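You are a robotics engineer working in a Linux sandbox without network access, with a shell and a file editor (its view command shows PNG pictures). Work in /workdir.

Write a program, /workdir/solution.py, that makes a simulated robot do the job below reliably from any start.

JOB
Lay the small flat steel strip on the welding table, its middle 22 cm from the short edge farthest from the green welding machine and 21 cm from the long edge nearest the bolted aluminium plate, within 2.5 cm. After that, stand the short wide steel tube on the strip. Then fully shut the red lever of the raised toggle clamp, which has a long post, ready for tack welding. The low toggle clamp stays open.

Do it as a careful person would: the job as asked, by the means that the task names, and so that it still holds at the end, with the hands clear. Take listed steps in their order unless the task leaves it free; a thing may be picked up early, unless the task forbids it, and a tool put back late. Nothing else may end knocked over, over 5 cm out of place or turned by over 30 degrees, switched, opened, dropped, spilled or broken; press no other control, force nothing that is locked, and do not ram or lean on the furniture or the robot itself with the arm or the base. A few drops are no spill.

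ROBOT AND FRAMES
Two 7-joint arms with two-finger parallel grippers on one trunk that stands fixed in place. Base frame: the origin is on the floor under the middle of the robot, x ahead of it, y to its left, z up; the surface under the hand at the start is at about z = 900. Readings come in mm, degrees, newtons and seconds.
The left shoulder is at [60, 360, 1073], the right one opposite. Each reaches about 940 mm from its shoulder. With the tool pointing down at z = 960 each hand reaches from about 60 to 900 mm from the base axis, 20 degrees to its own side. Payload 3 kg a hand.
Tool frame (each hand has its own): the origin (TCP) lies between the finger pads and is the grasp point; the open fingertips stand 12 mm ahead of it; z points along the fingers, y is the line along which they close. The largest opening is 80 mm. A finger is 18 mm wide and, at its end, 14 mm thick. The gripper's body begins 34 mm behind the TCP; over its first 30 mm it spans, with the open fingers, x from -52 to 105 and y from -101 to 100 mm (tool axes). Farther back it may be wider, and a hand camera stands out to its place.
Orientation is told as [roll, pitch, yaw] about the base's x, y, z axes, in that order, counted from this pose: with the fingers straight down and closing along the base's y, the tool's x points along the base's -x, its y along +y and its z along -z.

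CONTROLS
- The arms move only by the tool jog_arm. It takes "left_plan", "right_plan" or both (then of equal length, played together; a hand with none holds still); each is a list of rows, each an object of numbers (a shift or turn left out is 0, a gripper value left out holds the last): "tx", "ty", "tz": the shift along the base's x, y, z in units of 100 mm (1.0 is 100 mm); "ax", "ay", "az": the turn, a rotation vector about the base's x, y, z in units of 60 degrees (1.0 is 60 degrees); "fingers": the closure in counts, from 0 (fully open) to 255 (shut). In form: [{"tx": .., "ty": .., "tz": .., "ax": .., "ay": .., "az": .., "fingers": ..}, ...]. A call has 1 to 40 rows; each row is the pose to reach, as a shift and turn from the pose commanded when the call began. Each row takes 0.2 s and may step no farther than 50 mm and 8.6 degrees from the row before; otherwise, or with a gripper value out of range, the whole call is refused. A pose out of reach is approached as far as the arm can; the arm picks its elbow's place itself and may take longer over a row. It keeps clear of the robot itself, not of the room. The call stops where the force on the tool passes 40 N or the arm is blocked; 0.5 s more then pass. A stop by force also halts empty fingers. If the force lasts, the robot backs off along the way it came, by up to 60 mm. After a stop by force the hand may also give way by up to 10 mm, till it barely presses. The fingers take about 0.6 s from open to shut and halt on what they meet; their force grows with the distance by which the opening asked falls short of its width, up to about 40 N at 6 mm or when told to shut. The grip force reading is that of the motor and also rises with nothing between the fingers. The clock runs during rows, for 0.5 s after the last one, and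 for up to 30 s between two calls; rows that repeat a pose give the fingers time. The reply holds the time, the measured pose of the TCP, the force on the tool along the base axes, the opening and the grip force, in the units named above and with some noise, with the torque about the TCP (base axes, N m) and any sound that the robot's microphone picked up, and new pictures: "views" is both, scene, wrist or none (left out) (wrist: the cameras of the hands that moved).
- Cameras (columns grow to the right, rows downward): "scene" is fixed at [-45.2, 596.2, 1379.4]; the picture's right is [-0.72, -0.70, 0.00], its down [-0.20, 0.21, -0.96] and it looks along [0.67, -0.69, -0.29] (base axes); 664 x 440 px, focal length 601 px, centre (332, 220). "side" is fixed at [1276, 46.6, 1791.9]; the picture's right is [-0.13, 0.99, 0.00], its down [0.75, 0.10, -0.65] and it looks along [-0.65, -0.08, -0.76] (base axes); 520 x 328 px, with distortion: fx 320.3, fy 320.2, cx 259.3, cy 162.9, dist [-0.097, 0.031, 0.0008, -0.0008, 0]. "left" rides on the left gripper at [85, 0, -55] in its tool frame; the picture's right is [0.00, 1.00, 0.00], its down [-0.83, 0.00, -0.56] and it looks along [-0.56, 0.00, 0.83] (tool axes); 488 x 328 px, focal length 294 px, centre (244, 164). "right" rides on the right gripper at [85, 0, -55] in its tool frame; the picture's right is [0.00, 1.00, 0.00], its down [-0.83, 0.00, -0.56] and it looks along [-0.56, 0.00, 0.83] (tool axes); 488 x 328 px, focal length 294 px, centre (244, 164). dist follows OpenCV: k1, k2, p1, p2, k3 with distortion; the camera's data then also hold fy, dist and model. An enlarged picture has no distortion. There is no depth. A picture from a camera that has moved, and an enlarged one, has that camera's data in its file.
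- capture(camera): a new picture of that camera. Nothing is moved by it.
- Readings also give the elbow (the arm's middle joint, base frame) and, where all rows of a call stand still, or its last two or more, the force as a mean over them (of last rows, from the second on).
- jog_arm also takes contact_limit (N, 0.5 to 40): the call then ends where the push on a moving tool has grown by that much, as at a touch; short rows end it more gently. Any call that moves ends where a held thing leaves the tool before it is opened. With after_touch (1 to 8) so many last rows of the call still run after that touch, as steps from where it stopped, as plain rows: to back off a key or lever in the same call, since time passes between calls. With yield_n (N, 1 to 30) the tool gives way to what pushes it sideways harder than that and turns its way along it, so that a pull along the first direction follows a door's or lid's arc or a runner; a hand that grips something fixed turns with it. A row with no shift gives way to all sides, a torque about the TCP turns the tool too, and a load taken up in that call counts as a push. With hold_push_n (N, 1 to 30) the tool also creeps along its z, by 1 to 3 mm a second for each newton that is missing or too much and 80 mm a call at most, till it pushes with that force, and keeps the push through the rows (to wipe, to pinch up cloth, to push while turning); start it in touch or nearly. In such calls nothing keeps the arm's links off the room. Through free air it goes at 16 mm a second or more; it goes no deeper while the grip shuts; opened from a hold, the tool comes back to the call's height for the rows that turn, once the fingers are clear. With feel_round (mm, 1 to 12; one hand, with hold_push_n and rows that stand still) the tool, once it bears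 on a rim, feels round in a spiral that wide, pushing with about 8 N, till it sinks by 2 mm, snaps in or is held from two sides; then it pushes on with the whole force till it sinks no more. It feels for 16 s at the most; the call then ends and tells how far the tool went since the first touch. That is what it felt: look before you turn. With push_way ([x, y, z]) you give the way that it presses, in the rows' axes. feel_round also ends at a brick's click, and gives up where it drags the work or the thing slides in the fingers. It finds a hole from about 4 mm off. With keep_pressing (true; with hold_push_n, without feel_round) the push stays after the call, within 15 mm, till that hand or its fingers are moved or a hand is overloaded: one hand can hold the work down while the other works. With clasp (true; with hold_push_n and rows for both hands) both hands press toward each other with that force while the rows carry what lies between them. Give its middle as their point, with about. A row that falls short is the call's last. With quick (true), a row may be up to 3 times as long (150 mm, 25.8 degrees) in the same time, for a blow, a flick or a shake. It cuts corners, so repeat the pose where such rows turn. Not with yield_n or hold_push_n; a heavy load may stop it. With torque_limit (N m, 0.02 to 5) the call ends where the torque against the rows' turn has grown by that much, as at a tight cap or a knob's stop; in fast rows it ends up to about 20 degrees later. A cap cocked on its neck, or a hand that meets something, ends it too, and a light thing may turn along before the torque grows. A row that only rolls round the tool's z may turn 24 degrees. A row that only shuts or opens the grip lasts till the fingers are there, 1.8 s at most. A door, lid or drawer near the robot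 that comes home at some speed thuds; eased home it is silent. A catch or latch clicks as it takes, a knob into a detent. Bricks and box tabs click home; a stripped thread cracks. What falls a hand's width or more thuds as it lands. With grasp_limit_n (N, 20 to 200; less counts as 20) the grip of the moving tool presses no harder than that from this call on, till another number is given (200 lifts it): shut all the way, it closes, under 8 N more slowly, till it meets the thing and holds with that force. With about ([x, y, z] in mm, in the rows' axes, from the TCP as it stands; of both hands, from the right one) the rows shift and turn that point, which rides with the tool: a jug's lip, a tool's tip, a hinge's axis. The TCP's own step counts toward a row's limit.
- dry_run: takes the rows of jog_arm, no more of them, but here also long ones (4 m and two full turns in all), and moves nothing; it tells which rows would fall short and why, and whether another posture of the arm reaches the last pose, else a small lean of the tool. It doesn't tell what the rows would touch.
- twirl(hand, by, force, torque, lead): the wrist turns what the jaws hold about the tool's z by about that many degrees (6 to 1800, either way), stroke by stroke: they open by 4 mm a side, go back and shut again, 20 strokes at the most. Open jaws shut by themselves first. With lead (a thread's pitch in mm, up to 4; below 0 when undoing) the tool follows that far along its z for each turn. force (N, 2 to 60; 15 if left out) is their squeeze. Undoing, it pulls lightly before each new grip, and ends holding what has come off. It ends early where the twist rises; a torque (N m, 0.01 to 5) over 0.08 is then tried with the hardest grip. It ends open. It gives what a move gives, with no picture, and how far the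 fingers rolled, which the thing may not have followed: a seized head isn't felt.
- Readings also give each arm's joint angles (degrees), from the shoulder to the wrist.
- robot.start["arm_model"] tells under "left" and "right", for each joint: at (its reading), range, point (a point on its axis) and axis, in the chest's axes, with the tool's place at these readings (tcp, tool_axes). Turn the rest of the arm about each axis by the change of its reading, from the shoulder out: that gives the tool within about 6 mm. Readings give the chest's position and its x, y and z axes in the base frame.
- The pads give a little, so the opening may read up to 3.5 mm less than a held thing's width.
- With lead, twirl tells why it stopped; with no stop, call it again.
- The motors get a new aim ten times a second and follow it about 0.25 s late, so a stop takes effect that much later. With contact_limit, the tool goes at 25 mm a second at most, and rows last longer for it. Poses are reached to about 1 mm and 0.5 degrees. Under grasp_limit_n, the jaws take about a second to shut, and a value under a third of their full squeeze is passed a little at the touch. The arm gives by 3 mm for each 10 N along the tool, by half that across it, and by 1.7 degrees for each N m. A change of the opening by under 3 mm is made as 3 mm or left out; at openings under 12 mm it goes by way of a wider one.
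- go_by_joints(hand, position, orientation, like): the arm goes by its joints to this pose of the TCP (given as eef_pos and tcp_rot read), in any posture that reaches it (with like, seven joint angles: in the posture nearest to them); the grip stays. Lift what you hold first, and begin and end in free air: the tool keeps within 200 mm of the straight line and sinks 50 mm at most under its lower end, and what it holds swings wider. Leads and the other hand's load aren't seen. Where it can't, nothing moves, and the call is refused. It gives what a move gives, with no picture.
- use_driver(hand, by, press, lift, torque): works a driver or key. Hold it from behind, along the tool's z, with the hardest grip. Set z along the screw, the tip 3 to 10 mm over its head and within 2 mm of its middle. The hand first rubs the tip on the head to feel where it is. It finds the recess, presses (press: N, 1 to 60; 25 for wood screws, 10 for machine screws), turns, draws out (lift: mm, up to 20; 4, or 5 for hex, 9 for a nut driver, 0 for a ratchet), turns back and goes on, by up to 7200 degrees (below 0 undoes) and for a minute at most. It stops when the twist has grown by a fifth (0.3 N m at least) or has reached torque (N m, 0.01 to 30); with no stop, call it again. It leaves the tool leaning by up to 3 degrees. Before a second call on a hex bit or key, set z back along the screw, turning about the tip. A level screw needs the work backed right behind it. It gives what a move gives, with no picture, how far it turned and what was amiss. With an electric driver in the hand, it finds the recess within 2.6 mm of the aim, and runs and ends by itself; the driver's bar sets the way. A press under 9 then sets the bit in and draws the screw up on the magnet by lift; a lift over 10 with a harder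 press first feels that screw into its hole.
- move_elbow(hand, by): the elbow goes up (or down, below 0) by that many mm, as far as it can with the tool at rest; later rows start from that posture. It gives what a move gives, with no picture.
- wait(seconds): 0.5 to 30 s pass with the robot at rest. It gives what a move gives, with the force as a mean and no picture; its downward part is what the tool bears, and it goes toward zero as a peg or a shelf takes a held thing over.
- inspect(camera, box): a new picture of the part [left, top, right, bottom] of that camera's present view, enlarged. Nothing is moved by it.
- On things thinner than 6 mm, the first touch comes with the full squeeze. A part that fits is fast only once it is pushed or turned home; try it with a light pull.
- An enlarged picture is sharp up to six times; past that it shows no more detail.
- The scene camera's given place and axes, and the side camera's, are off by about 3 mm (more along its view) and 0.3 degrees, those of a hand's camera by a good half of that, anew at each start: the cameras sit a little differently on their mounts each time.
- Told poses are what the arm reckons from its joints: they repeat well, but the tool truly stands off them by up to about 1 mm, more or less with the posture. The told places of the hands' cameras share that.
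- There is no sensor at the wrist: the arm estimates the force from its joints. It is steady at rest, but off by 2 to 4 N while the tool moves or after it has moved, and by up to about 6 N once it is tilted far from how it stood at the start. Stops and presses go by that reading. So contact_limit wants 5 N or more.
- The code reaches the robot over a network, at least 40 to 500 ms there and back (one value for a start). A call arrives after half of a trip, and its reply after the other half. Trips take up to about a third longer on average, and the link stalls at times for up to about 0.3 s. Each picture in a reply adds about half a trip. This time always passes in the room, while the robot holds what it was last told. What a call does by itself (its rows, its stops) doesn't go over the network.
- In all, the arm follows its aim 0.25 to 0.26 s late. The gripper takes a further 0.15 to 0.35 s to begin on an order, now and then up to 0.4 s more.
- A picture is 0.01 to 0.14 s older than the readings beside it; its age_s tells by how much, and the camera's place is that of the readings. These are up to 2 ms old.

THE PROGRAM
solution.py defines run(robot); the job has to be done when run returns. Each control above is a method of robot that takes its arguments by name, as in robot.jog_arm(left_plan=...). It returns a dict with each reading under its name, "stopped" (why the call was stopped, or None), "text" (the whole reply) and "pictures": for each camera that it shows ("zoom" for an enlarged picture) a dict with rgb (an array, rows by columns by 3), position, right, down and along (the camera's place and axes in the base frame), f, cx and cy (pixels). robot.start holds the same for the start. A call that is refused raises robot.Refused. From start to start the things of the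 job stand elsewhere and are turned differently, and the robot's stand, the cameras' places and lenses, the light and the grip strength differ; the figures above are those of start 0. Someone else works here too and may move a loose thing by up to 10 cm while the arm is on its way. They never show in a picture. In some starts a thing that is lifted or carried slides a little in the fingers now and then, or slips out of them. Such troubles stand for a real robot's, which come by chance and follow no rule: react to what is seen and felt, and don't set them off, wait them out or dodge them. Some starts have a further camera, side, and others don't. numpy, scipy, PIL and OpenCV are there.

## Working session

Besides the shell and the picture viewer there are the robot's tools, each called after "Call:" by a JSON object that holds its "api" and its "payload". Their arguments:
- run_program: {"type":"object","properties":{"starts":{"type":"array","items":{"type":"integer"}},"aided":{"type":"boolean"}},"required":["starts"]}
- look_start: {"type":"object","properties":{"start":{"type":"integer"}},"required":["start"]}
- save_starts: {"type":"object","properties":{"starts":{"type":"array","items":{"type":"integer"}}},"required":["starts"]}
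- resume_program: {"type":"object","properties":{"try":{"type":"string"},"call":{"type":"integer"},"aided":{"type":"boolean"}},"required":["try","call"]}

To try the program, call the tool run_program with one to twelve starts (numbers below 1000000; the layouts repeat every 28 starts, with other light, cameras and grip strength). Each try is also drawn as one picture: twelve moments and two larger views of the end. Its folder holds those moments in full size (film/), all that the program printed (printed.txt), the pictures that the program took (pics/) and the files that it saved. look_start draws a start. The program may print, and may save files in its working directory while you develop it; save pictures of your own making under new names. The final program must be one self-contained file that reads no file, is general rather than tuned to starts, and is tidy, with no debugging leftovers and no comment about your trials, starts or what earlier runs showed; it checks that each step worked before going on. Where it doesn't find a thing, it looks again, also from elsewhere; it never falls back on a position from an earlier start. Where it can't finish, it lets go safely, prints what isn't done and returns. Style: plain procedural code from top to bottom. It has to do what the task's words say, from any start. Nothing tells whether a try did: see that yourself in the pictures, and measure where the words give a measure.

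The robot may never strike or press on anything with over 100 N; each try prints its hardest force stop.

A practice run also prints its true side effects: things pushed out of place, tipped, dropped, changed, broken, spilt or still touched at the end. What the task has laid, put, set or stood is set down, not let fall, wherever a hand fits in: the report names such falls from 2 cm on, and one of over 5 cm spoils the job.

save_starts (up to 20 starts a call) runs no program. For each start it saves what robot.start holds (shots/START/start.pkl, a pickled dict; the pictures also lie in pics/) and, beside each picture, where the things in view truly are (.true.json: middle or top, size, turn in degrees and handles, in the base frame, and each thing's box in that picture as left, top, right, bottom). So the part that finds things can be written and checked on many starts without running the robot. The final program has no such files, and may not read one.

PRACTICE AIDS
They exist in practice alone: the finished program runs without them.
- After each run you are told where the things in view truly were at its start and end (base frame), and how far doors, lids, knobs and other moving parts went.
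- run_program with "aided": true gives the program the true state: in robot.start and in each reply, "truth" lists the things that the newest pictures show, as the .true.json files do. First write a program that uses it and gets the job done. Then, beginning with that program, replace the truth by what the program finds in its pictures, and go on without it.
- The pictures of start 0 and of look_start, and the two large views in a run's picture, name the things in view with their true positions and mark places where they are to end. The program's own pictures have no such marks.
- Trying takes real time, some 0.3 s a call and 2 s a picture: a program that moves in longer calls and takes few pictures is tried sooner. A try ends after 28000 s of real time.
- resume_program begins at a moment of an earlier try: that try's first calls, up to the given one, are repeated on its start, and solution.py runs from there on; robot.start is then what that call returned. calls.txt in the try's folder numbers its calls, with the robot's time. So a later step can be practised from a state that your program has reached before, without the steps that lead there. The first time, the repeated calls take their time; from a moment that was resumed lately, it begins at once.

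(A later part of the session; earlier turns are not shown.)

Call:
{"api": "run_program", "payload": {"starts": [7,9,5,15,18,24,25,21,17,4], "aided": true}}

```text
start 7: the program ran to its end; ended at 35 s after 13 calls; force stops 0; side effects: none; picture: runs/009_start7/film.png
truly, at the start (base frame, mm): steel coupon middle [587.0, -90.0, 903.0], turned -180.0 degrees; welding table rear corner top [650.0, -110.0, 900.0], turned 90.0 degrees; tube offcut middle [907.0, 13.0, 915.0], turned 61.0 degrees; raised bench clamp lever middle [556.0, 106.0, 1080.0], turned to 0.7 degrees (shut 118.0, open 0.0); raised bench clamp pad middle [628.0, -34.0, 1074.0], turned to -0.0 degrees (shut -25.0, open 35.0); raised bench clamp arm middle [588.0, 44.0, 1049.0], turned to 0.5 degrees (shut 0.0, open 43.0); low bench clamp lever middle [661.0, 100.0, 1033.0], turned to 0.3 degrees (shut 104.0, open 0.0); black pointer cone middle [497.0, -214.0, 928.0], turned 90.0 degrees; low bench clamp arm middle [698.0, 30.0, 986.0], turned to 0.1 degrees (shut 0.0, open 28.0); raised bench clamp middle [538.0, 141.0, 935.0], turned 117.0 degrees; low bench clamp pad middle [741.0, -51.0, 988.0], turned to -0.0 degrees (shut -25.0, open 35.0)
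truly, at the end (base frame, mm): steel coupon middle [587.0, -90.0, 903.0], turned -180.0 degrees; welding table rear corner top [650.0, -110.0, 900.0], turned 90.0 degrees; tube offcut middle [907.0, 13.0, 915.0], turned 61.0 degrees; raised bench clamp lever middle [556.0, 106.0, 1080.0], turned to 0.7 degrees (shut 118.0, open 0.0); pendant power switch middle [988.0, -136.0, 964.0], turned to 12.0 degrees (shut -12.0, open 12.0); voltage trim knob middle [1028.0, -136.0, 971.0], turned to -0.0 degrees (shut -90.0, open 90.0); torch nozzle middle [913.0, -397.0, 917.0], turned -62.0 degrees; arc enable button middle [1068.0, -126.0, 961.0], slid to -0.0 (shut 0.0, open 2.0); clear button middle [1067.0, -91.0, 963.0], slid to -0.0 (shut 0.0, open 2.0); low bench clamp pad middle [741.0, -51.0, 988.0], turned to -0.0 degrees (shut -25.0, open 35.0); emergency stop button middle [988.0, -21.0, 979.0], slid to 0.0 (shut 0.0, open 5.0); control pendant middle [1019.0, -75.0, 933.0], turned 92.0 degrees; gas test button middle [1065.0, -56.0, 961.0], slid to -0.0 (shut 0.0, open 2.0); jog direction switch middle [1023.0, -20.0, 964.0], turned to -12.0 degrees (shut -12.0, open 12.0); raised bench clamp pad middle [628.0, -34.0, 1074.0], turned to -0.0 degrees (shut -25.0, open 35.0); wire jog button middle [1064.0, -21.0, 961.0], slid to -0.0 (shut 0.0, open 2.0)
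truly, parts that move: raised bench clamp lever turns from 118 (shut) to 0 (open) degrees: 0.7 at the start, 0.7 to 0.7 on the way, 0.7 at the end; raised bench clamp pad turns from -25 (shut) to 35 (open) degrees: -0 at the start, -0 to -0 on the way, -0 at the end; raised bench clamp arm turns from 0 (shut) to 43 (open) degrees: 0.5 at the start, 0.5 to 0.5 on the way, 0.5 at the end; low bench clamp lever turns from 104 (shut) to 0 (open) degrees: 0.3 at the start, 0.3 to 0.3 on the way, 0.3 at the end; low bench clamp arm turns from 0 (shut) to 28 (open) degrees: 0.1 at the start, 0.1 to 0.1 on the way, 0.1 at the end; low bench clamp pad turns from -25 (shut) to 35 (open) degrees: -0 at the start, -0 to -0 on the way, -0 at the end; emergency stop button slides from 0 (shut) to 5 (open) mm: 0 at the start, 0 to 0 on the way, 0 at the end; torch trigger turns from 0 (shut) to 9 (open) degrees: -0 at the start, -0 to -0 on the way, -0 at the end

start 9: the program ran to its end; ended at 32 s after 13 calls; force stops 0; side effects: none; picture: runs/009_start9/film.png
truly, at the start (base frame, mm): steel coupon middle [648.0, -111.0, 903.0], turned 180.0 degrees; welding table rear corner top [650.0, -60.0, 900.0], turned 90.0 degrees; tube offcut middle [854.0, -27.0, 915.0], turned -168.0 degrees; raised bench clamp lever middle [556.0, 156.0, 1080.0], turned to 0.7 degrees (shut 118.0, open 0.0); raised bench clamp arm middle [588.0, 94.0, 1049.0], turned to 0.5 degrees (shut 0.0, open 43.0); low bench clamp lever middle [661.0, 150.0, 1033.0], turned to 0.3 degrees (shut 104.0, open 0.0); raised bench clamp middle [538.0, 191.0, 935.0], turned 117.0 degrees; raised bench clamp pad middle [628.0, 16.0, 1074.0], turned to -0.0 degrees (shut -25.0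, open 35.0); low bench clamp arm middle [698.0, 80.0, 986.0], turned to 0.1 degrees (shut 0.0, open 28.0); low bench clamp middle [639.0, 190.0, 911.0], turned 118.0 degrees; long stop pin middle [613.0, 239.0, 873.0], turned -90.0 degrees; low bench clamp pad middle [741.0, -1.0, 988.0], turned to -0.0 degrees (shut -25.0, open 35.0); long stop pin middle [715.0, 239.0, 873.0], turned -90.0 degrees
truly, at the end (base frame, mm): steel coupon middle [648.0, -111.0, 903.0], turned 180.0 degrees; welding table rear corner top [650.0, -60.0, 900.0], turned 90.0 degrees; tube offcut middle [854.0, -27.0, 915.0], turned -168.0 degrees; raised bench clamp lever middle [556.0, 156.0, 1080.0], turned to 0.7 degrees (shut 118.0, open 0.0); pendant power switch middle [988.0, -86.0, 964.0], turned to 12.0 degrees (shut -12.0, open 12.0); voltage trim knob middle [1028.0, -86.0, 971.0], turned to -0.0 degrees (shut -90.0, open 90.0); torch nozzle middle [913.0, -347.0, 917.0], turned -62.0 degrees; arc enable button middle [1068.0, -76.0, 961.0], slid to -0.0 (shut 0.0, open 2.0); clear button middle [1067.0, -41.0, 963.0], slid to -0.0 (shut 0.0, open 2.0); low bench clamp pad middle [741.0, -1.0, 988.0], turned to -0.0 degrees (shut -25.0, open 35.0); emergency stop button middle [988.0, 29.0, 979.0], slid to 0.0 (shut 0.0, open 5.0); control pendant middle [1019.0, -25.0, 933.0], turned 92.0 degrees; gas test button middle [1065.0, -6.0, 961.0], slid to -0.0 (shut 0.0, open 2.0); jog direction switch middle [1023.0, 30.0, 964.0], turned to -12.0 degrees (shut -12.0, open 12.0); raised bench clamp pad middle [628.0, 16.0, 1074.0], turned to -0.0 degrees (shut -25.0, open 35.0); torch trigger middle [836.0, -491.0, 917.0], turned to -0.0 degrees (shut 0.0, open 9.0)
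truly, parts that move: raised bench clamp lever turns from 118 (shut) to 0 (open) degrees: 0.7 at the start, 0.7 to 0.7 on the way, 0.7 at the end; raised bench clamp arm turns from 0 (shut) to 43 (open) degrees: 0.5 at the start, 0.5 to 0.5 on the way, 0.5 at the end; low bench clamp lever turns from 104 (shut) to 0 (open) degrees: 0.3 at the start, 0.3 to 0.3 on the way, 0.3 at the end; raised bench clamp pad turns from -25 (shut) to 35 (open) degrees: -0 at the start, -0 to -0 on the way, -0 at the end; low bench clamp arm turns from 0 (shut) to 28 (open) degrees: 0.1 at the start, 0.1 to 0.1 on the way, 0.1 at the end; low bench clamp pad turns from -25 (shut) to 35 (open) degrees: -0 at the start, -0 to -0 on the way, -0 at the end; emergency stop button slides from 0 (shut) to 5 (open) mm: 0 at the start, 0 to 0 on the way, 0 at the end; torch trigger turns from 0 (shut) to 9 (open) degrees: -0 at the start, -0 to -0 on the way, -0 at the end

start 5: the program ran to its end; ended at 31 s after 13 calls; force stops 0; side effects: none; picture: runs/009_start5/film.png
truly, at the start (base frame, mm): steel coupon middle [552.0, -68.0, 903.0], turned 180.0 degrees; welding table rear corner top [650.0, -110.0, 900.0], turned 90.0 degrees; tube offcut middle [906.0, -150.0, 915.0], turned 87.0 degrees; raised bench clamp lever middle [556.0, 106.0, 1080.0], turned to 0.7 degrees (shut 118.0, open 0.0); raised bench clamp pad middle [628.0, -34.0, 1074.0], turned to -0.0 degrees (shut -25.0, open 35.0); raised bench clamp arm middle [588.0, 44.0, 1049.0], turned to 0.5 degrees (shut 0.0, open 43.0); low bench clamp lever middle [661.0, 100.0, 1033.0], turned to 0.3 degrees (shut 104.0, open 0.0); low bench clamp pad middle [741.0, -51.0, 988.0], turned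 to -0.0 degrees (shut -25.0, open 35.0); raised bench clamp middle [538.0, 141.0, 935.0], turned 117.0 degrees; low bench clamp arm middle [698.0, 30.0, 986.0], turned to 0.1 degrees (shut 0.0, open 28.0); low bench clamp middle [639.0, 140.0, 911.0], turned 118.0 degrees; black pointer cone middle [497.0, -317.0, 928.0], turned 90.0 degrees; long stop pin middle [613.0, 189.0, 873.0], turned -90.0 degrees; long stop pin middle [715.0, 189.0, 873.0], turned -90.0 degrees
truly, at the end (base frame, mm): steel coupon middle [552.0, -68.0, 903.0], turned 180.0 degrees; welding table rear corner top [650.0, -110.0, 900.0], turned 90.0 degrees; tube offcut middle [906.0, -150.0, 915.0], turned 87.0 degrees; raised bench clamp lever middle [556.0, 106.0, 1080.0], turned to 0.7 degrees (shut 118.0, open 0.0); pendant power switch middle [988.0, -136.0, 964.0], turned to 12.0 degrees (shut -12.0, open 12.0); voltage trim knob middle [1028.0, -136.0, 971.0], turned to -0.0 degrees (shut -90.0, open 90.0); torch nozzle middle [913.0, -397.0, 917.0], turned -62.0 degrees; arc enable button middle [1068.0, -126.0, 961.0], slid to -0.0 (shut 0.0, open 2.0); clear button middle [1067.0, -91.0, 963.0], slid to -0.0 (shut 0.0, open 2.0); low bench clamp pad middle [741.0, -51.0, 988.0], turned to -0.0 degrees (shut -25.0, open 35.0); emergency stop button middle [988.0, -21.0, 979.0], slid to 0.0 (shut 0.0, open 5.0); control pendant middle [1019.0, -75.0, 933.0], turned 92.0 degrees; gas test button middle [1065.0, -56.0, 961.0], slid to -0.0 (shut 0.0, open 2.0); jog direction switch middle [1023.0, -20.0, 964.0], turned to -12.0 degrees (shut -12.0, open 12.0); raised bench clamp pad middle [628.0, -34.0, 1074.0], turned to -0.0 degrees (shut -25.0, open 35.0); wire jog button middle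 [1064.0, -21.0, 961.0], slid to -0.0 (shut 0.0, open 2.0)
truly, parts that move: raised bench clamp lever turns from 118 (shut) to 0 (open) degrees: 0.7 at the start, 0.7 to 0.7 on the way, 0.7 at the end; raised bench clamp pad turns from -25 (shut) to 35 (open) degrees: -0 at the start, -0 to -0 on the way, -0 at the end; raised bench clamp arm turns from 0 (shut) to 43 (open) degrees: 0.5 at the start, 0.5 to 0.5 on the way, 0.5 at the end; low bench clamp lever turns from 104 (shut) to 0 (open) degrees: 0.3 at the start, 0.3 to 0.3 on the way, 0.3 at the end; low bench clamp pad turns from -25 (shut) to 35 (open) degrees: -0 at the start, -0 to -0 on the way, -0 at the end; low bench clamp arm turns from 0 (shut) to 28 (open) degrees: 0.1 at the start, 0.1 to 0.1 on the way, 0.1 at the end; emergency stop button slides from 0 (shut) to 5 (open) mm: 0 at the start, 0 to 0 on the way, 0 at the end; torch trigger turns from 0 (shut) to 9 (open) degrees: -0 at the start, -0 to -0 on the way, -0 at the end

start 15: the program ran to its end; ended at 33 s after 13 calls; force stops 0; side effects: none; picture: runs/009_start15/film.png
truly, at the start (base frame, mm): steel coupon middle [409.0, -187.0, 903.0], turned -180.0 degrees; welding table rear corner top [500.0, -160.0, 900.0], turned 90.0 degrees; tube offcut middle [805.0, -340.0, 915.0], turned 174.0 degrees; raised bench clamp lever middle [406.0, 57.0, 1080.0], turned to 0.7 degrees (shut 118.0, open 0.0); low bench clamp lever middle [511.0, 50.0, 1033.0], turned to 0.3 degrees (shut 104.0, open 0.0); raised bench clamp pad middle [478.0, -84.0, 1074.0], turned to -0.0 degrees (shut -25.0, open 35.0); low bench clamp pad middle [591.0, -101.0, 988.0], turned to -0.0 degrees (shut -25.0, open 35.0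); raised bench clamp arm middle [438.0, -6.0, 1049.0], turned to 0.5 degrees (shut 0.0, open 43.0); low bench clamp arm middle [548.0, -20.0, 986.0], turned to 0.1 degrees (shut 0.0, open 28.0); pendant power switch middle [838.0, -186.0, 964.0], turned to 12.0 degrees (shut -12.0, open 12.0); low bench clamp middle [489.0, 90.0, 911.0], turned 118.0 degrees; voltage trim knob middle [878.0, -186.0, 971.0], turned to -0.0 degrees (shut -90.0, open 90.0); raised bench clamp middle [388.0, 91.0, 935.0], turned 117.0 degrees; torch nozzle middle [764.0, -446.0, 917.0], turned -62.0 degrees; emergency stop button middle [838.0, -71.0, 979.0], slid to 0.0 (shut 0.0, open 5.0); long stop pin middle [565.0, 139.0, 873.0], turned -90.0 degrees
truly, at the end (base frame, mm): steel coupon middle [409.0, -187.0, 903.0], turned -180.0 degrees; welding table rear corner top [500.0, -160.0, 900.0], turned 90.0 degrees; tube offcut middle [805.0, -340.0, 915.0], turned 174.0 degrees; raised bench clamp lever middle [406.0, 57.0, 1080.0], turned to 0.7 degrees (shut 118.0, open 0.0); pendant power switch middle [838.0, -186.0, 964.0], turned to 12.0 degrees (shut -12.0, open 12.0); voltage trim knob middle [878.0, -186.0, 971.0], turned to -0.0 degrees (shut -90.0, open 90.0); torch nozzle middle [764.0, -446.0, 917.0], turned -62.0 degrees; arc enable button middle [918.0, -175.0, 961.0], slid to -0.0 (shut 0.0, open 2.0); clear button middle [917.0, -140.0, 963.0], slid to -0.0 (shut 0.0, open 2.0); low bench clamp pad middle [591.0, -101.0, 988.0], turned to -0.0 degrees (shut -25.0, open 35.0); emergency stop button middle [838.0, -71.0, 979.0], slid to 0.0 (shut 0.0, open 5.0); control pendant middle [869.0, -125.0, 933.0], turned 92.0 degrees; gas test button middle [915.0,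 -105.0, 961.0], slid to -0.0 (shut 0.0, open 2.0); jog direction switch middle [873.0, -69.0, 964.0], turned to -12.0 degrees (shut -12.0, open 12.0); raised bench clamp pad middle [478.0, -84.0, 1074.0], turned to -0.0 degrees (shut -25.0, open 35.0); torch trigger middle [687.0, -591.0, 917.0], turned to -0.0 degrees (shut 0.0, open 9.0)
truly, parts that move: raised bench clamp lever turns from 118 (shut) to 0 (open) degrees: 0.7 at the start, 0.7 to 0.7 on the way, 0.7 at the end; low bench clamp lever turns from 104 (shut) to 0 (open) degrees: 0.3 at the start, 0.3 to 0.3 on the way, 0.3 at the end; raised bench clamp pad turns from -25 (shut) to 35 (open) degrees: -0 at the start, -0 to -0 on the way, -0 at the end; low bench clamp pad turns from -25 (shut) to 35 (open) degrees: -0 at the start, -0 to -0 on the way, -0 at the end; raised bench clamp arm turns from 0 (shut) to 43 (open) degrees: 0.5 at the start, 0.5 to 0.5 on the way, 0.5 at the end; low bench clamp arm turns from 0 (shut) to 28 (open) degrees: 0.1 at the start, 0.1 to 0.1 on the way, 0.1 at the end; pendant power switch turns from -12 (shut) to 12 (open) degrees: 12 at the start, 12 to 12 on the way, 12 at the end; voltage trim knob turns from -90 (shut) to 90 (open) degrees: -0 at the start, -0 to -0 on the way, -0 at the end

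start 18: the program ran to its end; ended at 33 s after 13 calls; force stops 0; side effects: none; picture: runs/009_start18/film.png
truly, at the start (base frame, mm): steel coupon middle [426.0, -151.0, 903.0], turned -180.0 degrees; welding table rear corner top [550.0, -210.0, 900.0], turned 90.0 degrees; tube offcut middle [865.0, -57.0, 915.0], turned 116.0 degrees; raised bench clamp lever middle [456.0, 6.0, 1080.0], turned to 0.7 degrees (shut 118.0, open 0.0); raised bench clamp pad middle [528.0, -134.0, 1074.0], turned to -0.0 degrees (shut -25.0, open 35.0); raised bench clamp arm middle [488.0, -56.0, 1049.0], turned to 0.5 degrees (shut 0.0, open 43.0); low bench clamp lever middle [561.0, 0.0, 1033.0], turned to 0.3 degrees (shut 104.0, open 0.0); raised bench clamp middle [438.0, 41.0, 935.0], turned 117.0 degrees; low bench clamp pad middle [641.0, -151.0, 988.0], turned to -0.0 degrees (shut -25.0, open 35.0); low bench clamp arm middle [598.0, -70.0, 986.0], turned to 0.1 degrees (shut 0.0, open 28.0); low bench clamp middle [539.0, 40.0, 911.0], turned 118.0 degrees
truly, at the end (base frame, mm): steel coupon middle [426.0, -151.0, 903.0], turned -180.0 degrees; welding table rear corner top [550.0, -210.0, 900.0], turned 90.0 degrees; tube offcut middle [865.0, -57.0, 915.0], turned 116.0 degrees; raised bench clamp lever middle [456.0, 6.0, 1080.0], turned to 0.7 degrees (shut 118.0, open 0.0); pendant power switch middle [888.0, -236.0, 964.0], turned to 12.0 degrees (shut -12.0, open 12.0); voltage trim knob middle [928.0, -236.0, 971.0], turned to -0.0 degrees (shut -90.0, open 90.0); torch nozzle middle [813.0, -497.0, 917.0], turned -62.0 degrees; arc enable button middle [968.0, -226.0, 961.0], slid to -0.0 (shut 0.0, open 2.0); clear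 button middle [967.0, -191.0, 963.0], slid to -0.0 (shut 0.0, open 2.0); low bench clamp pad middle [641.0, -151.0, 988.0], turned to -0.0 degrees (shut -25.0, open 35.0); emergency stop button middle [888.0, -121.0, 979.0], slid to 0.0 (shut 0.0, open 5.0); control pendant middle [919.0, -175.0, 933.0], turned 92.0 degrees; gas test button middle [965.0, -156.0, 961.0], slid to -0.0 (shut 0.0, open 2.0); jog direction switch middle [923.0, -120.0, 964.0], turned to -12.0 degrees (shut -12.0, open 12.0); raised bench clamp pad middle [528.0, -134.0, 1074.0], turned to -0.0 degrees (shut -25.0, open 35.0); torch trigger middle [736.0, -641.0, 917.0], turned to -0.0 degrees (shut 0.0, open 9.0)
truly, parts that move: raised bench clamp lever turns from 118 (shut) to 0 (open) degrees: 0.7 at the start, 0.7 to 0.7 on the way, 0.7 at the end; raised bench clamp pad turns from -25 (shut) to 35 (open) degrees: -0 at the start, -0 to -0 on the way, -0 at the end; raised bench clamp arm turns from 0 (shut) to 43 (open) degrees: 0.5 at the start, 0.5 to 0.5 on the way, 0.5 at the end; low bench clamp lever turns from 104 (shut) to 0 (open) degrees: 0.3 at the start, 0.3 to 0.3 on the way, 0.3 at the end; low bench clamp pad turns from -25 (shut) to 35 (open) degrees: -0 at the start, -0 to -0 on the way, -0 at the end; low bench clamp arm turns from 0 (shut) to 28 (open) degrees: 0.1 at the start, 0.1 to 0.1 on the way, 0.1 at the end; emergency stop button slides from 0 (shut) to 5 (open) mm: 0 at the start, 0 to 0 on the way, 0 at the end; pendant power switch turns from -12 (shut) to 12 (open) degrees: 12 at the start, 12 to 12 on the way, 12 at the end

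start 24: the program ran to its end; ended at 32 s after 13 calls; force stops 0; side effects: none; picture: runs/009_start24/film.png
truly, at the start (base frame, mm): steel coupon middle [456.0, -193.0, 903.0], turned 180.0 degrees; welding table rear corner top [500.0, -160.0, 900.0], turned 90.0 degrees; tube offcut middle [790.0, 42.0, 915.0], turned 7.0 degrees; raised bench clamp lever middle [406.0, 56.0, 1080.0], turned to 0.7 degrees (shut 118.0, open 0.0); raised bench clamp pad middle [478.0, -84.0, 1074.0], turned to -0.0 degrees (shut -25.0, open 35.0); low bench clamp pad middle [591.0, -101.0, 988.0], turned to -0.0 degrees (shut -25.0, open 35.0); raised bench clamp arm middle [438.0, -6.0, 1049.0], turned to 0.5 degrees (shut 0.0, open 43.0); low bench clamp lever middle [511.0, 50.0, 1033.0], turned to 0.3 degrees (shut 104.0, open 0.0); low bench clamp arm middle [548.0, -20.0, 986.0], turned to 0.1 degrees (shut 0.0, open 28.0); raised bench clamp middle [388.0, 91.0, 935.0], turned 117.0 degrees; black pointer cone middle [347.0, -288.0, 928.0], turned 90.0 degrees; low bench clamp middle [489.0, 90.0, 911.0], turned 118.0 degrees; pendant power switch middle [838.0, -186.0, 964.0], turned to 12.0 degrees (shut -12.0, open 12.0); emergency stop button middle [838.0, -71.0, 979.0], slid to 0.0 (shut 0.0, open 5.0); long stop pin middle [565.0, 139.0, 873.0], turned -90.0 degrees; long stop pin middle [463.0, 139.0, 873.0], turned -90.0 degrees
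truly, at the end (base frame, mm): steel coupon middle [456.0, -193.0, 903.0], turned 180.0 degrees; welding table rear corner top [500.0, -160.0, 900.0], turned 90.0 degrees; tube offcut middle [790.0, 42.0, 915.0], turned 7.0 degrees; raised bench clamp lever middle [406.0, 56.0, 1080.0], turned to 0.7 degrees (shut 118.0, open 0.0); pendant power switch middle [838.0, -186.0, 964.0], turned to 12.0 degrees (shut -12.0, open 12.0); voltage trim knob middle [878.0, -186.0, 971.0], turned to -0.0 degrees (shut -90.0, open 90.0); torch nozzle middle [763.0, -447.0, 917.0], turned -62.0 degrees; arc enable button middle [918.0, -176.0, 961.0], slid to -0.0 (shut 0.0, open 2.0); clear button middle [917.0, -141.0, 963.0], slid to -0.0 (shut 0.0, open 2.0); low bench clamp pad middle [591.0, -101.0, 988.0], turned to -0.0 degrees (shut -25.0, open 35.0); emergency stop button middle [838.0, -71.0, 979.0], slid to 0.0 (shut 0.0, open 5.0); control pendant middle [869.0, -125.0, 933.0], turned 92.0 degrees; gas test button middle [915.0, -106.0, 961.0], slid to -0.0 (shut 0.0, open 2.0); jog direction switch middle [873.0, -70.0, 964.0], turned to -12.0 degrees (shut -12.0, open 12.0); raised bench clamp pad middle [478.0, -84.0, 1074.0], turned to -0.0 degrees (shut -25.0, open 35.0); wire jog button middle [914.0, -71.0, 961.0], slid to -0.0 (shut 0.0, open 2.0)
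truly, parts that move: raised bench clamp lever turns from 118 (shut) to 0 (open) degrees: 0.7 at the start, 0.7 to 0.7 on the way, 0.7 at the end; raised bench clamp pad turns from -25 (shut) to 35 (open) degrees: -0 at the start, -0 to -0 on the way, -0 at the end; low bench clamp pad turns from -25 (shut) to 35 (open) degrees: -0 at the start, -0 to -0 on the way, -0 at the end; raised bench clamp arm turns from 0 (shut) to 43 (open) degrees: 0.5 at the start, 0.5 to 0.5 on the way, 0.5 at the end; low bench clamp lever turns from 104 (shut) to 0 (open) degrees: 0.3 at the start, 0.3 to 0.3 on the way, 0.3 at the end; low bench clamp arm turns from 0 (shut) to 28 (open) degrees: 0.1 at the start, 0.1 to 0.1 on the way, 0.1 at the end; pendant power switch turns from -12 (shut) to 12 (open) degrees: 12 at the start, 12 to 12 on the way, 12 at the end; emergency stop button slides from 0 (shut) to 5 (open) mm: 0 at the start, 0 to 0 on the way, 0 at the end

start 25: the program ran to its end; ended at 33 s after 13 calls; force stops 0; side effects: none; picture: runs/009_start25/film.png
truly, at the start (base frame, mm): steel coupon middle [699.0, 16.0, 903.0], turned 180.0 degrees; welding table rear corner top [650.0, -60.0, 900.0], turned 90.0 degrees; tube offcut middle [913.0, -177.0, 915.0], turned -1.0 degrees; raised bench clamp lever middle [556.0, 156.0, 1080.0], turned to 0.7 degrees (shut 118.0, open 0.0); low bench clamp lever middle [661.0, 150.0, 1033.0], turned to 0.3 degrees (shut 104.0, open 0.0); raised bench clamp arm middle [588.0, 94.0, 1049.0], turned to 0.5 degrees (shut 0.0, open 43.0); raised bench clamp pad middle [628.0, 16.0, 1074.0], turned to -0.0 degrees (shut -25.0, open 35.0); raised bench clamp middle [538.0, 191.0, 935.0],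 turned 117.0 degrees; low bench clamp arm middle [698.0, 80.0, 986.0], turned to 0.1 degrees (shut 0.0, open 28.0); low bench clamp middle [639.0, 190.0, 911.0], turned 118.0 degrees; black pointer cone middle [497.0, -162.0, 928.0], turned 90.0 degrees; long stop pin middle [613.0, 239.0, 873.0], turned -90.0 degrees; low bench clamp pad middle [741.0, -1.0, 988.0], turned to -0.0 degrees (shut -25.0, open 35.0); long stop pin middle [715.0, 239.0, 873.0], turned -90.0 degrees
truly, at the end (base frame, mm): steel coupon middle [699.0, 16.0, 903.0], turned 180.0 degrees; welding table rear corner top [650.0, -60.0, 900.0], turned 90.0 degrees; tube offcut middle [913.0, -177.0, 915.0], turned -1.0 degrees; raised bench clamp lever middle [556.0, 156.0, 1080.0], turned to 0.7 degrees (shut 118.0, open 0.0); pendant power switch middle [988.0, -86.0, 964.0], turned to 12.0 degrees (shut -12.0, open 12.0); voltage trim knob middle [1028.0, -86.0, 971.0], turned to -0.0 degrees (shut -90.0, open 90.0); torch nozzle middle [913.0, -347.0, 917.0], turned -62.0 degrees; arc enable button middle [1068.0, -76.0, 961.0], slid to -0.0 (shut 0.0, open 2.0); clear button middle [1067.0, -41.0, 963.0], slid to -0.0 (shut 0.0, open 2.0); low bench clamp pad middle [741.0, -1.0, 988.0], turned to -0.0 degrees (shut -25.0, open 35.0); emergency stop button middle [988.0, 29.0, 979.0], slid to 0.0 (shut 0.0, open 5.0); control pendant middle [1019.0, -25.0, 933.0], turned 92.0 degrees; gas test button middle [1065.0, -6.0, 961.0], slid to -0.0 (shut 0.0, open 2.0); jog direction switch middle [1023.0, 30.0, 964.0], turned to -12.0 degrees (shut -12.0, open 12.0); raised bench clamp pad middle [628.0, 16.0, 1074.0], turned to -0.0 degrees (shut -25.0, open 35.0); wire jog button middle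 [1064.0, 29.0, 961.0], slid to -0.0 (shut 0.0, open 2.0)
truly, parts that move: raised bench clamp lever turns from 118 (shut) to 0 (open) degrees: 0.7 at the start, 0.7 to 0.7 on the way, 0.7 at the end; low bench clamp lever turns from 104 (shut) to 0 (open) degrees: 0.3 at the start, 0.3 to 0.3 on the way, 0.3 at the end; raised bench clamp arm turns from 0 (shut) to 43 (open) degrees: 0.5 at the start, 0.5 to 0.5 on the way, 0.5 at the end; raised bench clamp pad turns from -25 (shut) to 35 (open) degrees: -0 at the start, -0 to -0 on the way, -0 at the end; low bench clamp arm turns from 0 (shut) to 28 (open) degrees: 0.1 at the start, 0.1 to 0.1 on the way, 0.1 at the end; low bench clamp pad turns from -25 (shut) to 35 (open) degrees: -0 at the start, -0 to -0 on the way, -0 at the end; emergency stop button slides from 0 (shut) to 5 (open) mm: 0 at the start, 0 to 0 on the way, 0 at the end; pendant power switch turns from -12 (shut) to 12 (open) degrees: 12 at the start, 12 to 12 on the way, 12 at the end

start 21: the program ran to its end; ended at 32 s after 13 calls; force stops 0; side effects: none; picture: runs/009_start21/film.png
truly, at the start (base frame, mm): steel coupon middle [809.0, -137.0, 903.0], turned 180.0 degrees; welding table rear corner top [700.0, -160.0, 900.0], turned 90.0 degrees; tube offcut middle [933.0, -131.0, 915.0], turned 78.0 degrees; raised bench clamp lever middle [606.0, 56.0, 1080.0], turned to 0.7 degrees (shut 118.0, open 0.0); raised bench clamp pad middle [678.0, -84.0, 1074.0], turned to -0.0 degrees (shut -25.0, open 35.0); raised bench clamp arm middle [638.0, -6.0, 1049.0], turned to 0.5 degrees (shut 0.0, open 43.0); low bench clamp lever middle [711.0, 50.0, 1033.0], turned to 0.3 degrees (shut 104.0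, open 0.0); raised bench clamp middle [588.0, 91.0, 935.0], turned 117.0 degrees; black pointer cone middle [547.0, -268.0, 928.0], turned 90.0 degrees
truly, at the end (base frame, mm): steel coupon middle [809.0, -137.0, 903.0], turned 180.0 degrees; welding table rear corner top [700.0, -160.0, 900.0], turned 90.0 degrees; tube offcut middle [933.0, -131.0, 915.0], turned 78.0 degrees; raised bench clamp lever middle [606.0, 56.0, 1080.0], turned to 0.7 degrees (shut 118.0, open 0.0); pendant power switch middle [1038.0, -186.0, 964.0], turned to 12.0 degrees (shut -12.0, open 12.0); torch nozzle middle [963.0, -447.0, 917.0], turned -62.0 degrees; voltage trim knob middle [1078.0, -186.0, 971.0], turned to -0.0 degrees (shut -90.0, open 90.0); low bench clamp pad middle [791.0, -101.0, 988.0], turned to -0.0 degrees (shut -25.0, open 35.0); arc enable button middle [1118.0, -176.0, 961.0], slid to -0.0 (shut 0.0, open 2.0); emergency stop button middle [1038.0, -71.0, 979.0], slid to 0.0 (shut 0.0, open 5.0); clear button middle [1117.0, -141.0, 963.0], slid to -0.0 (shut 0.0, open 2.0); raised bench clamp pad middle [678.0, -84.0, 1074.0], turned to -0.0 degrees (shut -25.0, open 35.0); control pendant middle [1069.0, -125.0, 933.0], turned 92.0 degrees; gas test button middle [1115.0, -106.0, 961.0], slid to -0.0 (shut 0.0, open 2.0); jog direction switch middle [1073.0, -70.0, 964.0], turned to -12.0 degrees (shut -12.0, open 12.0); torch trigger middle [886.0, -591.0, 917.0], turned to -0.0 degrees (shut 0.0, open 9.0)
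truly, parts that move: raised bench clamp lever turns from 118 (shut) to 0 (open) degrees: 0.7 at the start, 0.7 to 0.7 on the way, 0.7 at the end; raised bench clamp pad turns from -25 (shut) to 35 (open) degrees: -0 at the start, -0 to -0 on the way, -0 at the end; raised bench clamp arm turns from 0 (shut) to 43 (open) degrees: 0.5 at the start, 0.5 to 0.5 on the way, 0.5 at the end; low bench clamp lever turns from 104 (shut) to 0 (open) degrees: 0.3 at the start, 0.3 to 0.3 on the way, 0.3 at the end; low bench clamp arm turns from 0 (shut) to 28 (open) degrees: 0.1 at the start, 0.1 to 0.1 on the way, 0.1 at the end; low bench clamp pad turns from -25 (shut) to 35 (open) degrees: -0 at the start, -0 to -0 on the way, -0 at the end; torch trigger turns from 0 (shut) to 9 (open) degrees: -0 at the start, -0 to -0 on the way, -0 at the end; pendant power switch turns from -12 (shut) to 12 (open) degrees: 12 at the start, 12 to 12 on the way, 12 at the end

start 17: the program ran to its end; ended at 31 s after 13 calls; force stops 0; side effects: none; picture: runs/009_start17/film.png
truly, at the start (base frame, mm): steel coupon middle [702.0, -128.0, 903.0], turned -180.0 degrees; welding table rear corner top [650.0, -160.0, 900.0], turned 90.0 degrees; tube offcut middle [814.0, 20.0, 915.0], turned -96.0 degrees; raised bench clamp lever middle [556.0, 56.0, 1080.0], turned to 0.7 degrees (shut 118.0, open 0.0); raised bench clamp pad middle [628.0, -84.0, 1074.0], turned to -0.0 degrees (shut -25.0, open 35.0); low bench clamp lever middle [661.0, 50.0, 1033.0], turned to 0.3 degrees (shut 104.0, open 0.0); raised bench clamp arm middle [588.0, -6.0, 1049.0], turned to 0.5 degrees (shut 0.0, open 43.0); raised bench clamp middle [538.0, 91.0, 935.0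], turned 117.0 degrees; low bench clamp middle [639.0, 90.0, 911.0], turned 118.0 degrees; long stop pin middle [613.0, 139.0, 873.0], turned -90.0 degrees; black pointer cone middle [497.0, -265.0, 928.0], turned 90.0 degrees; low bench clamp arm middle [698.0, -20.0, 986.0], turned to 0.1 degrees (shut 0.0, open 28.0)
truly, at the end (base frame, mm): steel coupon middle [702.0, -128.0, 903.0], turned -180.0 degrees; welding table rear corner top [650.0, -160.0, 900.0], turned 90.0 degrees; tube offcut middle [814.0, 20.0, 915.0], turned -96.0 degrees; raised bench clamp lever middle [556.0, 56.0, 1080.0], turned to 0.7 degrees (shut 118.0, open 0.0); pendant power switch middle [988.0, -186.0, 964.0], turned to 12.0 degrees (shut -12.0, open 12.0); voltage trim knob middle [1028.0, -186.0, 971.0], turned to -0.0 degrees (shut -90.0, open 90.0); torch nozzle middle [913.0, -447.0, 917.0], turned -62.0 degrees; arc enable button middle [1068.0, -176.0, 961.0], slid to -0.0 (shut 0.0, open 2.0); clear button middle [1067.0, -141.0, 963.0], slid to -0.0 (shut 0.0, open 2.0); low bench clamp pad middle [741.0, -101.0, 988.0], turned to -0.0 degrees (shut -25.0, open 35.0); emergency stop button middle [988.0, -71.0, 979.0], slid to 0.0 (shut 0.0, open 5.0); control pendant middle [1019.0, -125.0, 933.0], turned 92.0 degrees; gas test button middle [1065.0, -106.0, 961.0], slid to -0.0 (shut 0.0, open 2.0); jog direction switch middle [1023.0, -70.0, 964.0], turned to -12.0 degrees (shut -12.0, open 12.0); raised bench clamp pad middle [628.0, -84.0, 1074.0], turned to -0.0 degrees (shut -25.0, open 35.0); wire jog button middle [1064.0, -71.0, 961.0], slid to -0.0 (shut 0.0, open 2.0)
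truly, parts that move: raised bench clamp lever turns from 118 (shut) to 0 (open) degrees: 0.7 at the start, 0.7 to 0.7 on the way, 0.7 at the end; raised bench clamp pad turns from -25 (shut) to 35 (open) degrees: -0 at the start, -0 to -0 on the way, -0 at the end; low bench clamp lever turns from 104 (shut) to 0 (open) degrees: 0.3 at the start, 0.3 to 0.3 on the way, 0.3 at the end; raised bench clamp arm turns from 0 (shut) to 43 (open) degrees: 0.5 at the start, 0.5 to 0.5 on the way, 0.5 at the end; low bench clamp arm turns from 0 (shut) to 28 (open) degrees: 0.1 at the start, 0.1 to 0.1 on the way, 0.1 at the end; low bench clamp pad turns from -25 (shut) to 35 (open) degrees: -0 at the start, -0 to -0 on the way, -0 at the end; emergency stop button slides from 0 (shut) to 5 (open) mm: 0 at the start, 0 to 0 on the way, 0 at the end; pendant power switch turns from -12 (shut) to 12 (open) degrees: 12 at the start, 12 to 12 on the way, 12 at the end

start 4: the program ran to its end; ended at 31 s after 13 calls; force stops 0; side effects: none; picture: runs/009_start4/film.png
truly, at the start (base frame, mm): steel coupon middle [741.0, -267.0, 903.0], turned 180.0 degrees; welding table rear corner top [650.0, -160.0, 900.0], turned 90.0 degrees; tube offcut middle [904.0, -348.0, 915.0], turned 29.0 degrees; raised bench clamp lever middle [556.0, 56.0, 1080.0], turned to 0.7 degrees (shut 118.0, open 0.0); raised bench clamp arm middle [588.0, -6.0, 1049.0], turned to 0.5 degrees (shut 0.0, open 43.0); raised bench clamp pad middle [628.0, -84.0, 1074.0], turned to -0.0 degrees (shut -25.0, open 35.0); low bench clamp lever middle [661.0, 50.0, 1033.0], turned to 0.3 degrees (shut 104.0, open 0.0); raised bench clamp middle [538.0, 91.0, 935.0],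 turned 117.0 degrees; low bench clamp pad middle [741.0, -101.0, 988.0], turned to -0.0 degrees (shut -25.0, open 35.0); black pointer cone middle [497.0, -251.0, 928.0], turned 90.0 degrees; low bench clamp arm middle [698.0, -20.0, 986.0], turned to 0.1 degrees (shut 0.0, open 28.0); low bench clamp middle [639.0, 90.0, 911.0], turned 118.0 degrees; long stop pin middle [613.0, 139.0, 873.0], turned -90.0 degrees
truly, at the end (base frame, mm): steel coupon middle [741.0, -267.0, 903.0], turned 180.0 degrees; welding table rear corner top [650.0, -160.0, 900.0], turned 90.0 degrees; tube offcut middle [904.0, -348.0, 915.0], turned 29.0 degrees; raised bench clamp lever middle [556.0, 56.0, 1080.0], turned to 0.7 degrees (shut 118.0, open 0.0); pendant power switch middle [988.0, -186.0, 964.0], turned to 12.0 degrees (shut -12.0, open 12.0); voltage trim knob middle [1028.0, -186.0, 971.0], turned to -0.0 degrees (shut -90.0, open 90.0); torch nozzle middle [913.0, -447.0, 917.0], turned -62.0 degrees; arc enable button middle [1068.0, -176.0, 961.0], slid to -0.0 (shut 0.0, open 2.0); clear button middle [1067.0, -141.0, 963.0], slid to -0.0 (shut 0.0, open 2.0); low bench clamp pad middle [741.0, -101.0, 988.0], turned to -0.0 degrees (shut -25.0, open 35.0); emergency stop button middle [988.0, -71.0, 979.0], slid to 0.0 (shut 0.0, open 5.0); control pendant middle [1019.0, -125.0, 933.0], turned 92.0 degrees; gas test button middle [1065.0, -106.0, 961.0], slid to -0.0 (shut 0.0, open 2.0); jog direction switch middle [1023.0, -70.0, 964.0], turned to -12.0 degrees (shut -12.0, open 12.0); raised bench clamp pad middle [628.0, -84.0, 1074.0], turned to -0.0 degrees (shut -25.0, open 35.0); wire jog button middle [1064.0, -71.0, 961.0], slid to -0.0 (shut 0.0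, open 2.0)
truly, parts that move: raised bench clamp lever turns from 118 (shut) to 0 (open) degrees: 0.7 at the start, 0.7 to 0.7 on the way, 0.7 at the end; raised bench clamp arm turns from 0 (shut) to 43 (open) degrees: 0.5 at the start, 0.5 to 0.5 on the way, 0.5 at the end; raised bench clamp pad turns from -25 (shut) to 35 (open) degrees: -0 at the start, -0 to -0 on the way, -0 at the end; low bench clamp lever turns from 104 (shut) to 0 (open) degrees: 0.3 at the start, 0.3 to 0.3 on the way, 0.3 at the end; low bench clamp pad turns from -25 (shut) to 35 (open) degrees: -0 at the start, -0 to -0 on the way, -0 at the end; low bench clamp arm turns from 0 (shut) to 28 (open) degrees: 0.1 at the start, 0.1 to 0.1 on the way, 0.1 at the end; emergency stop button slides from 0 (shut) to 5 (open) mm: 0 at the start, 0 to 0 on the way, 0 at the end; torch trigger turns from 0 (shut) to 9 (open) degrees: -0 at the start, -0 to -0 on the way, -0 at the end
```

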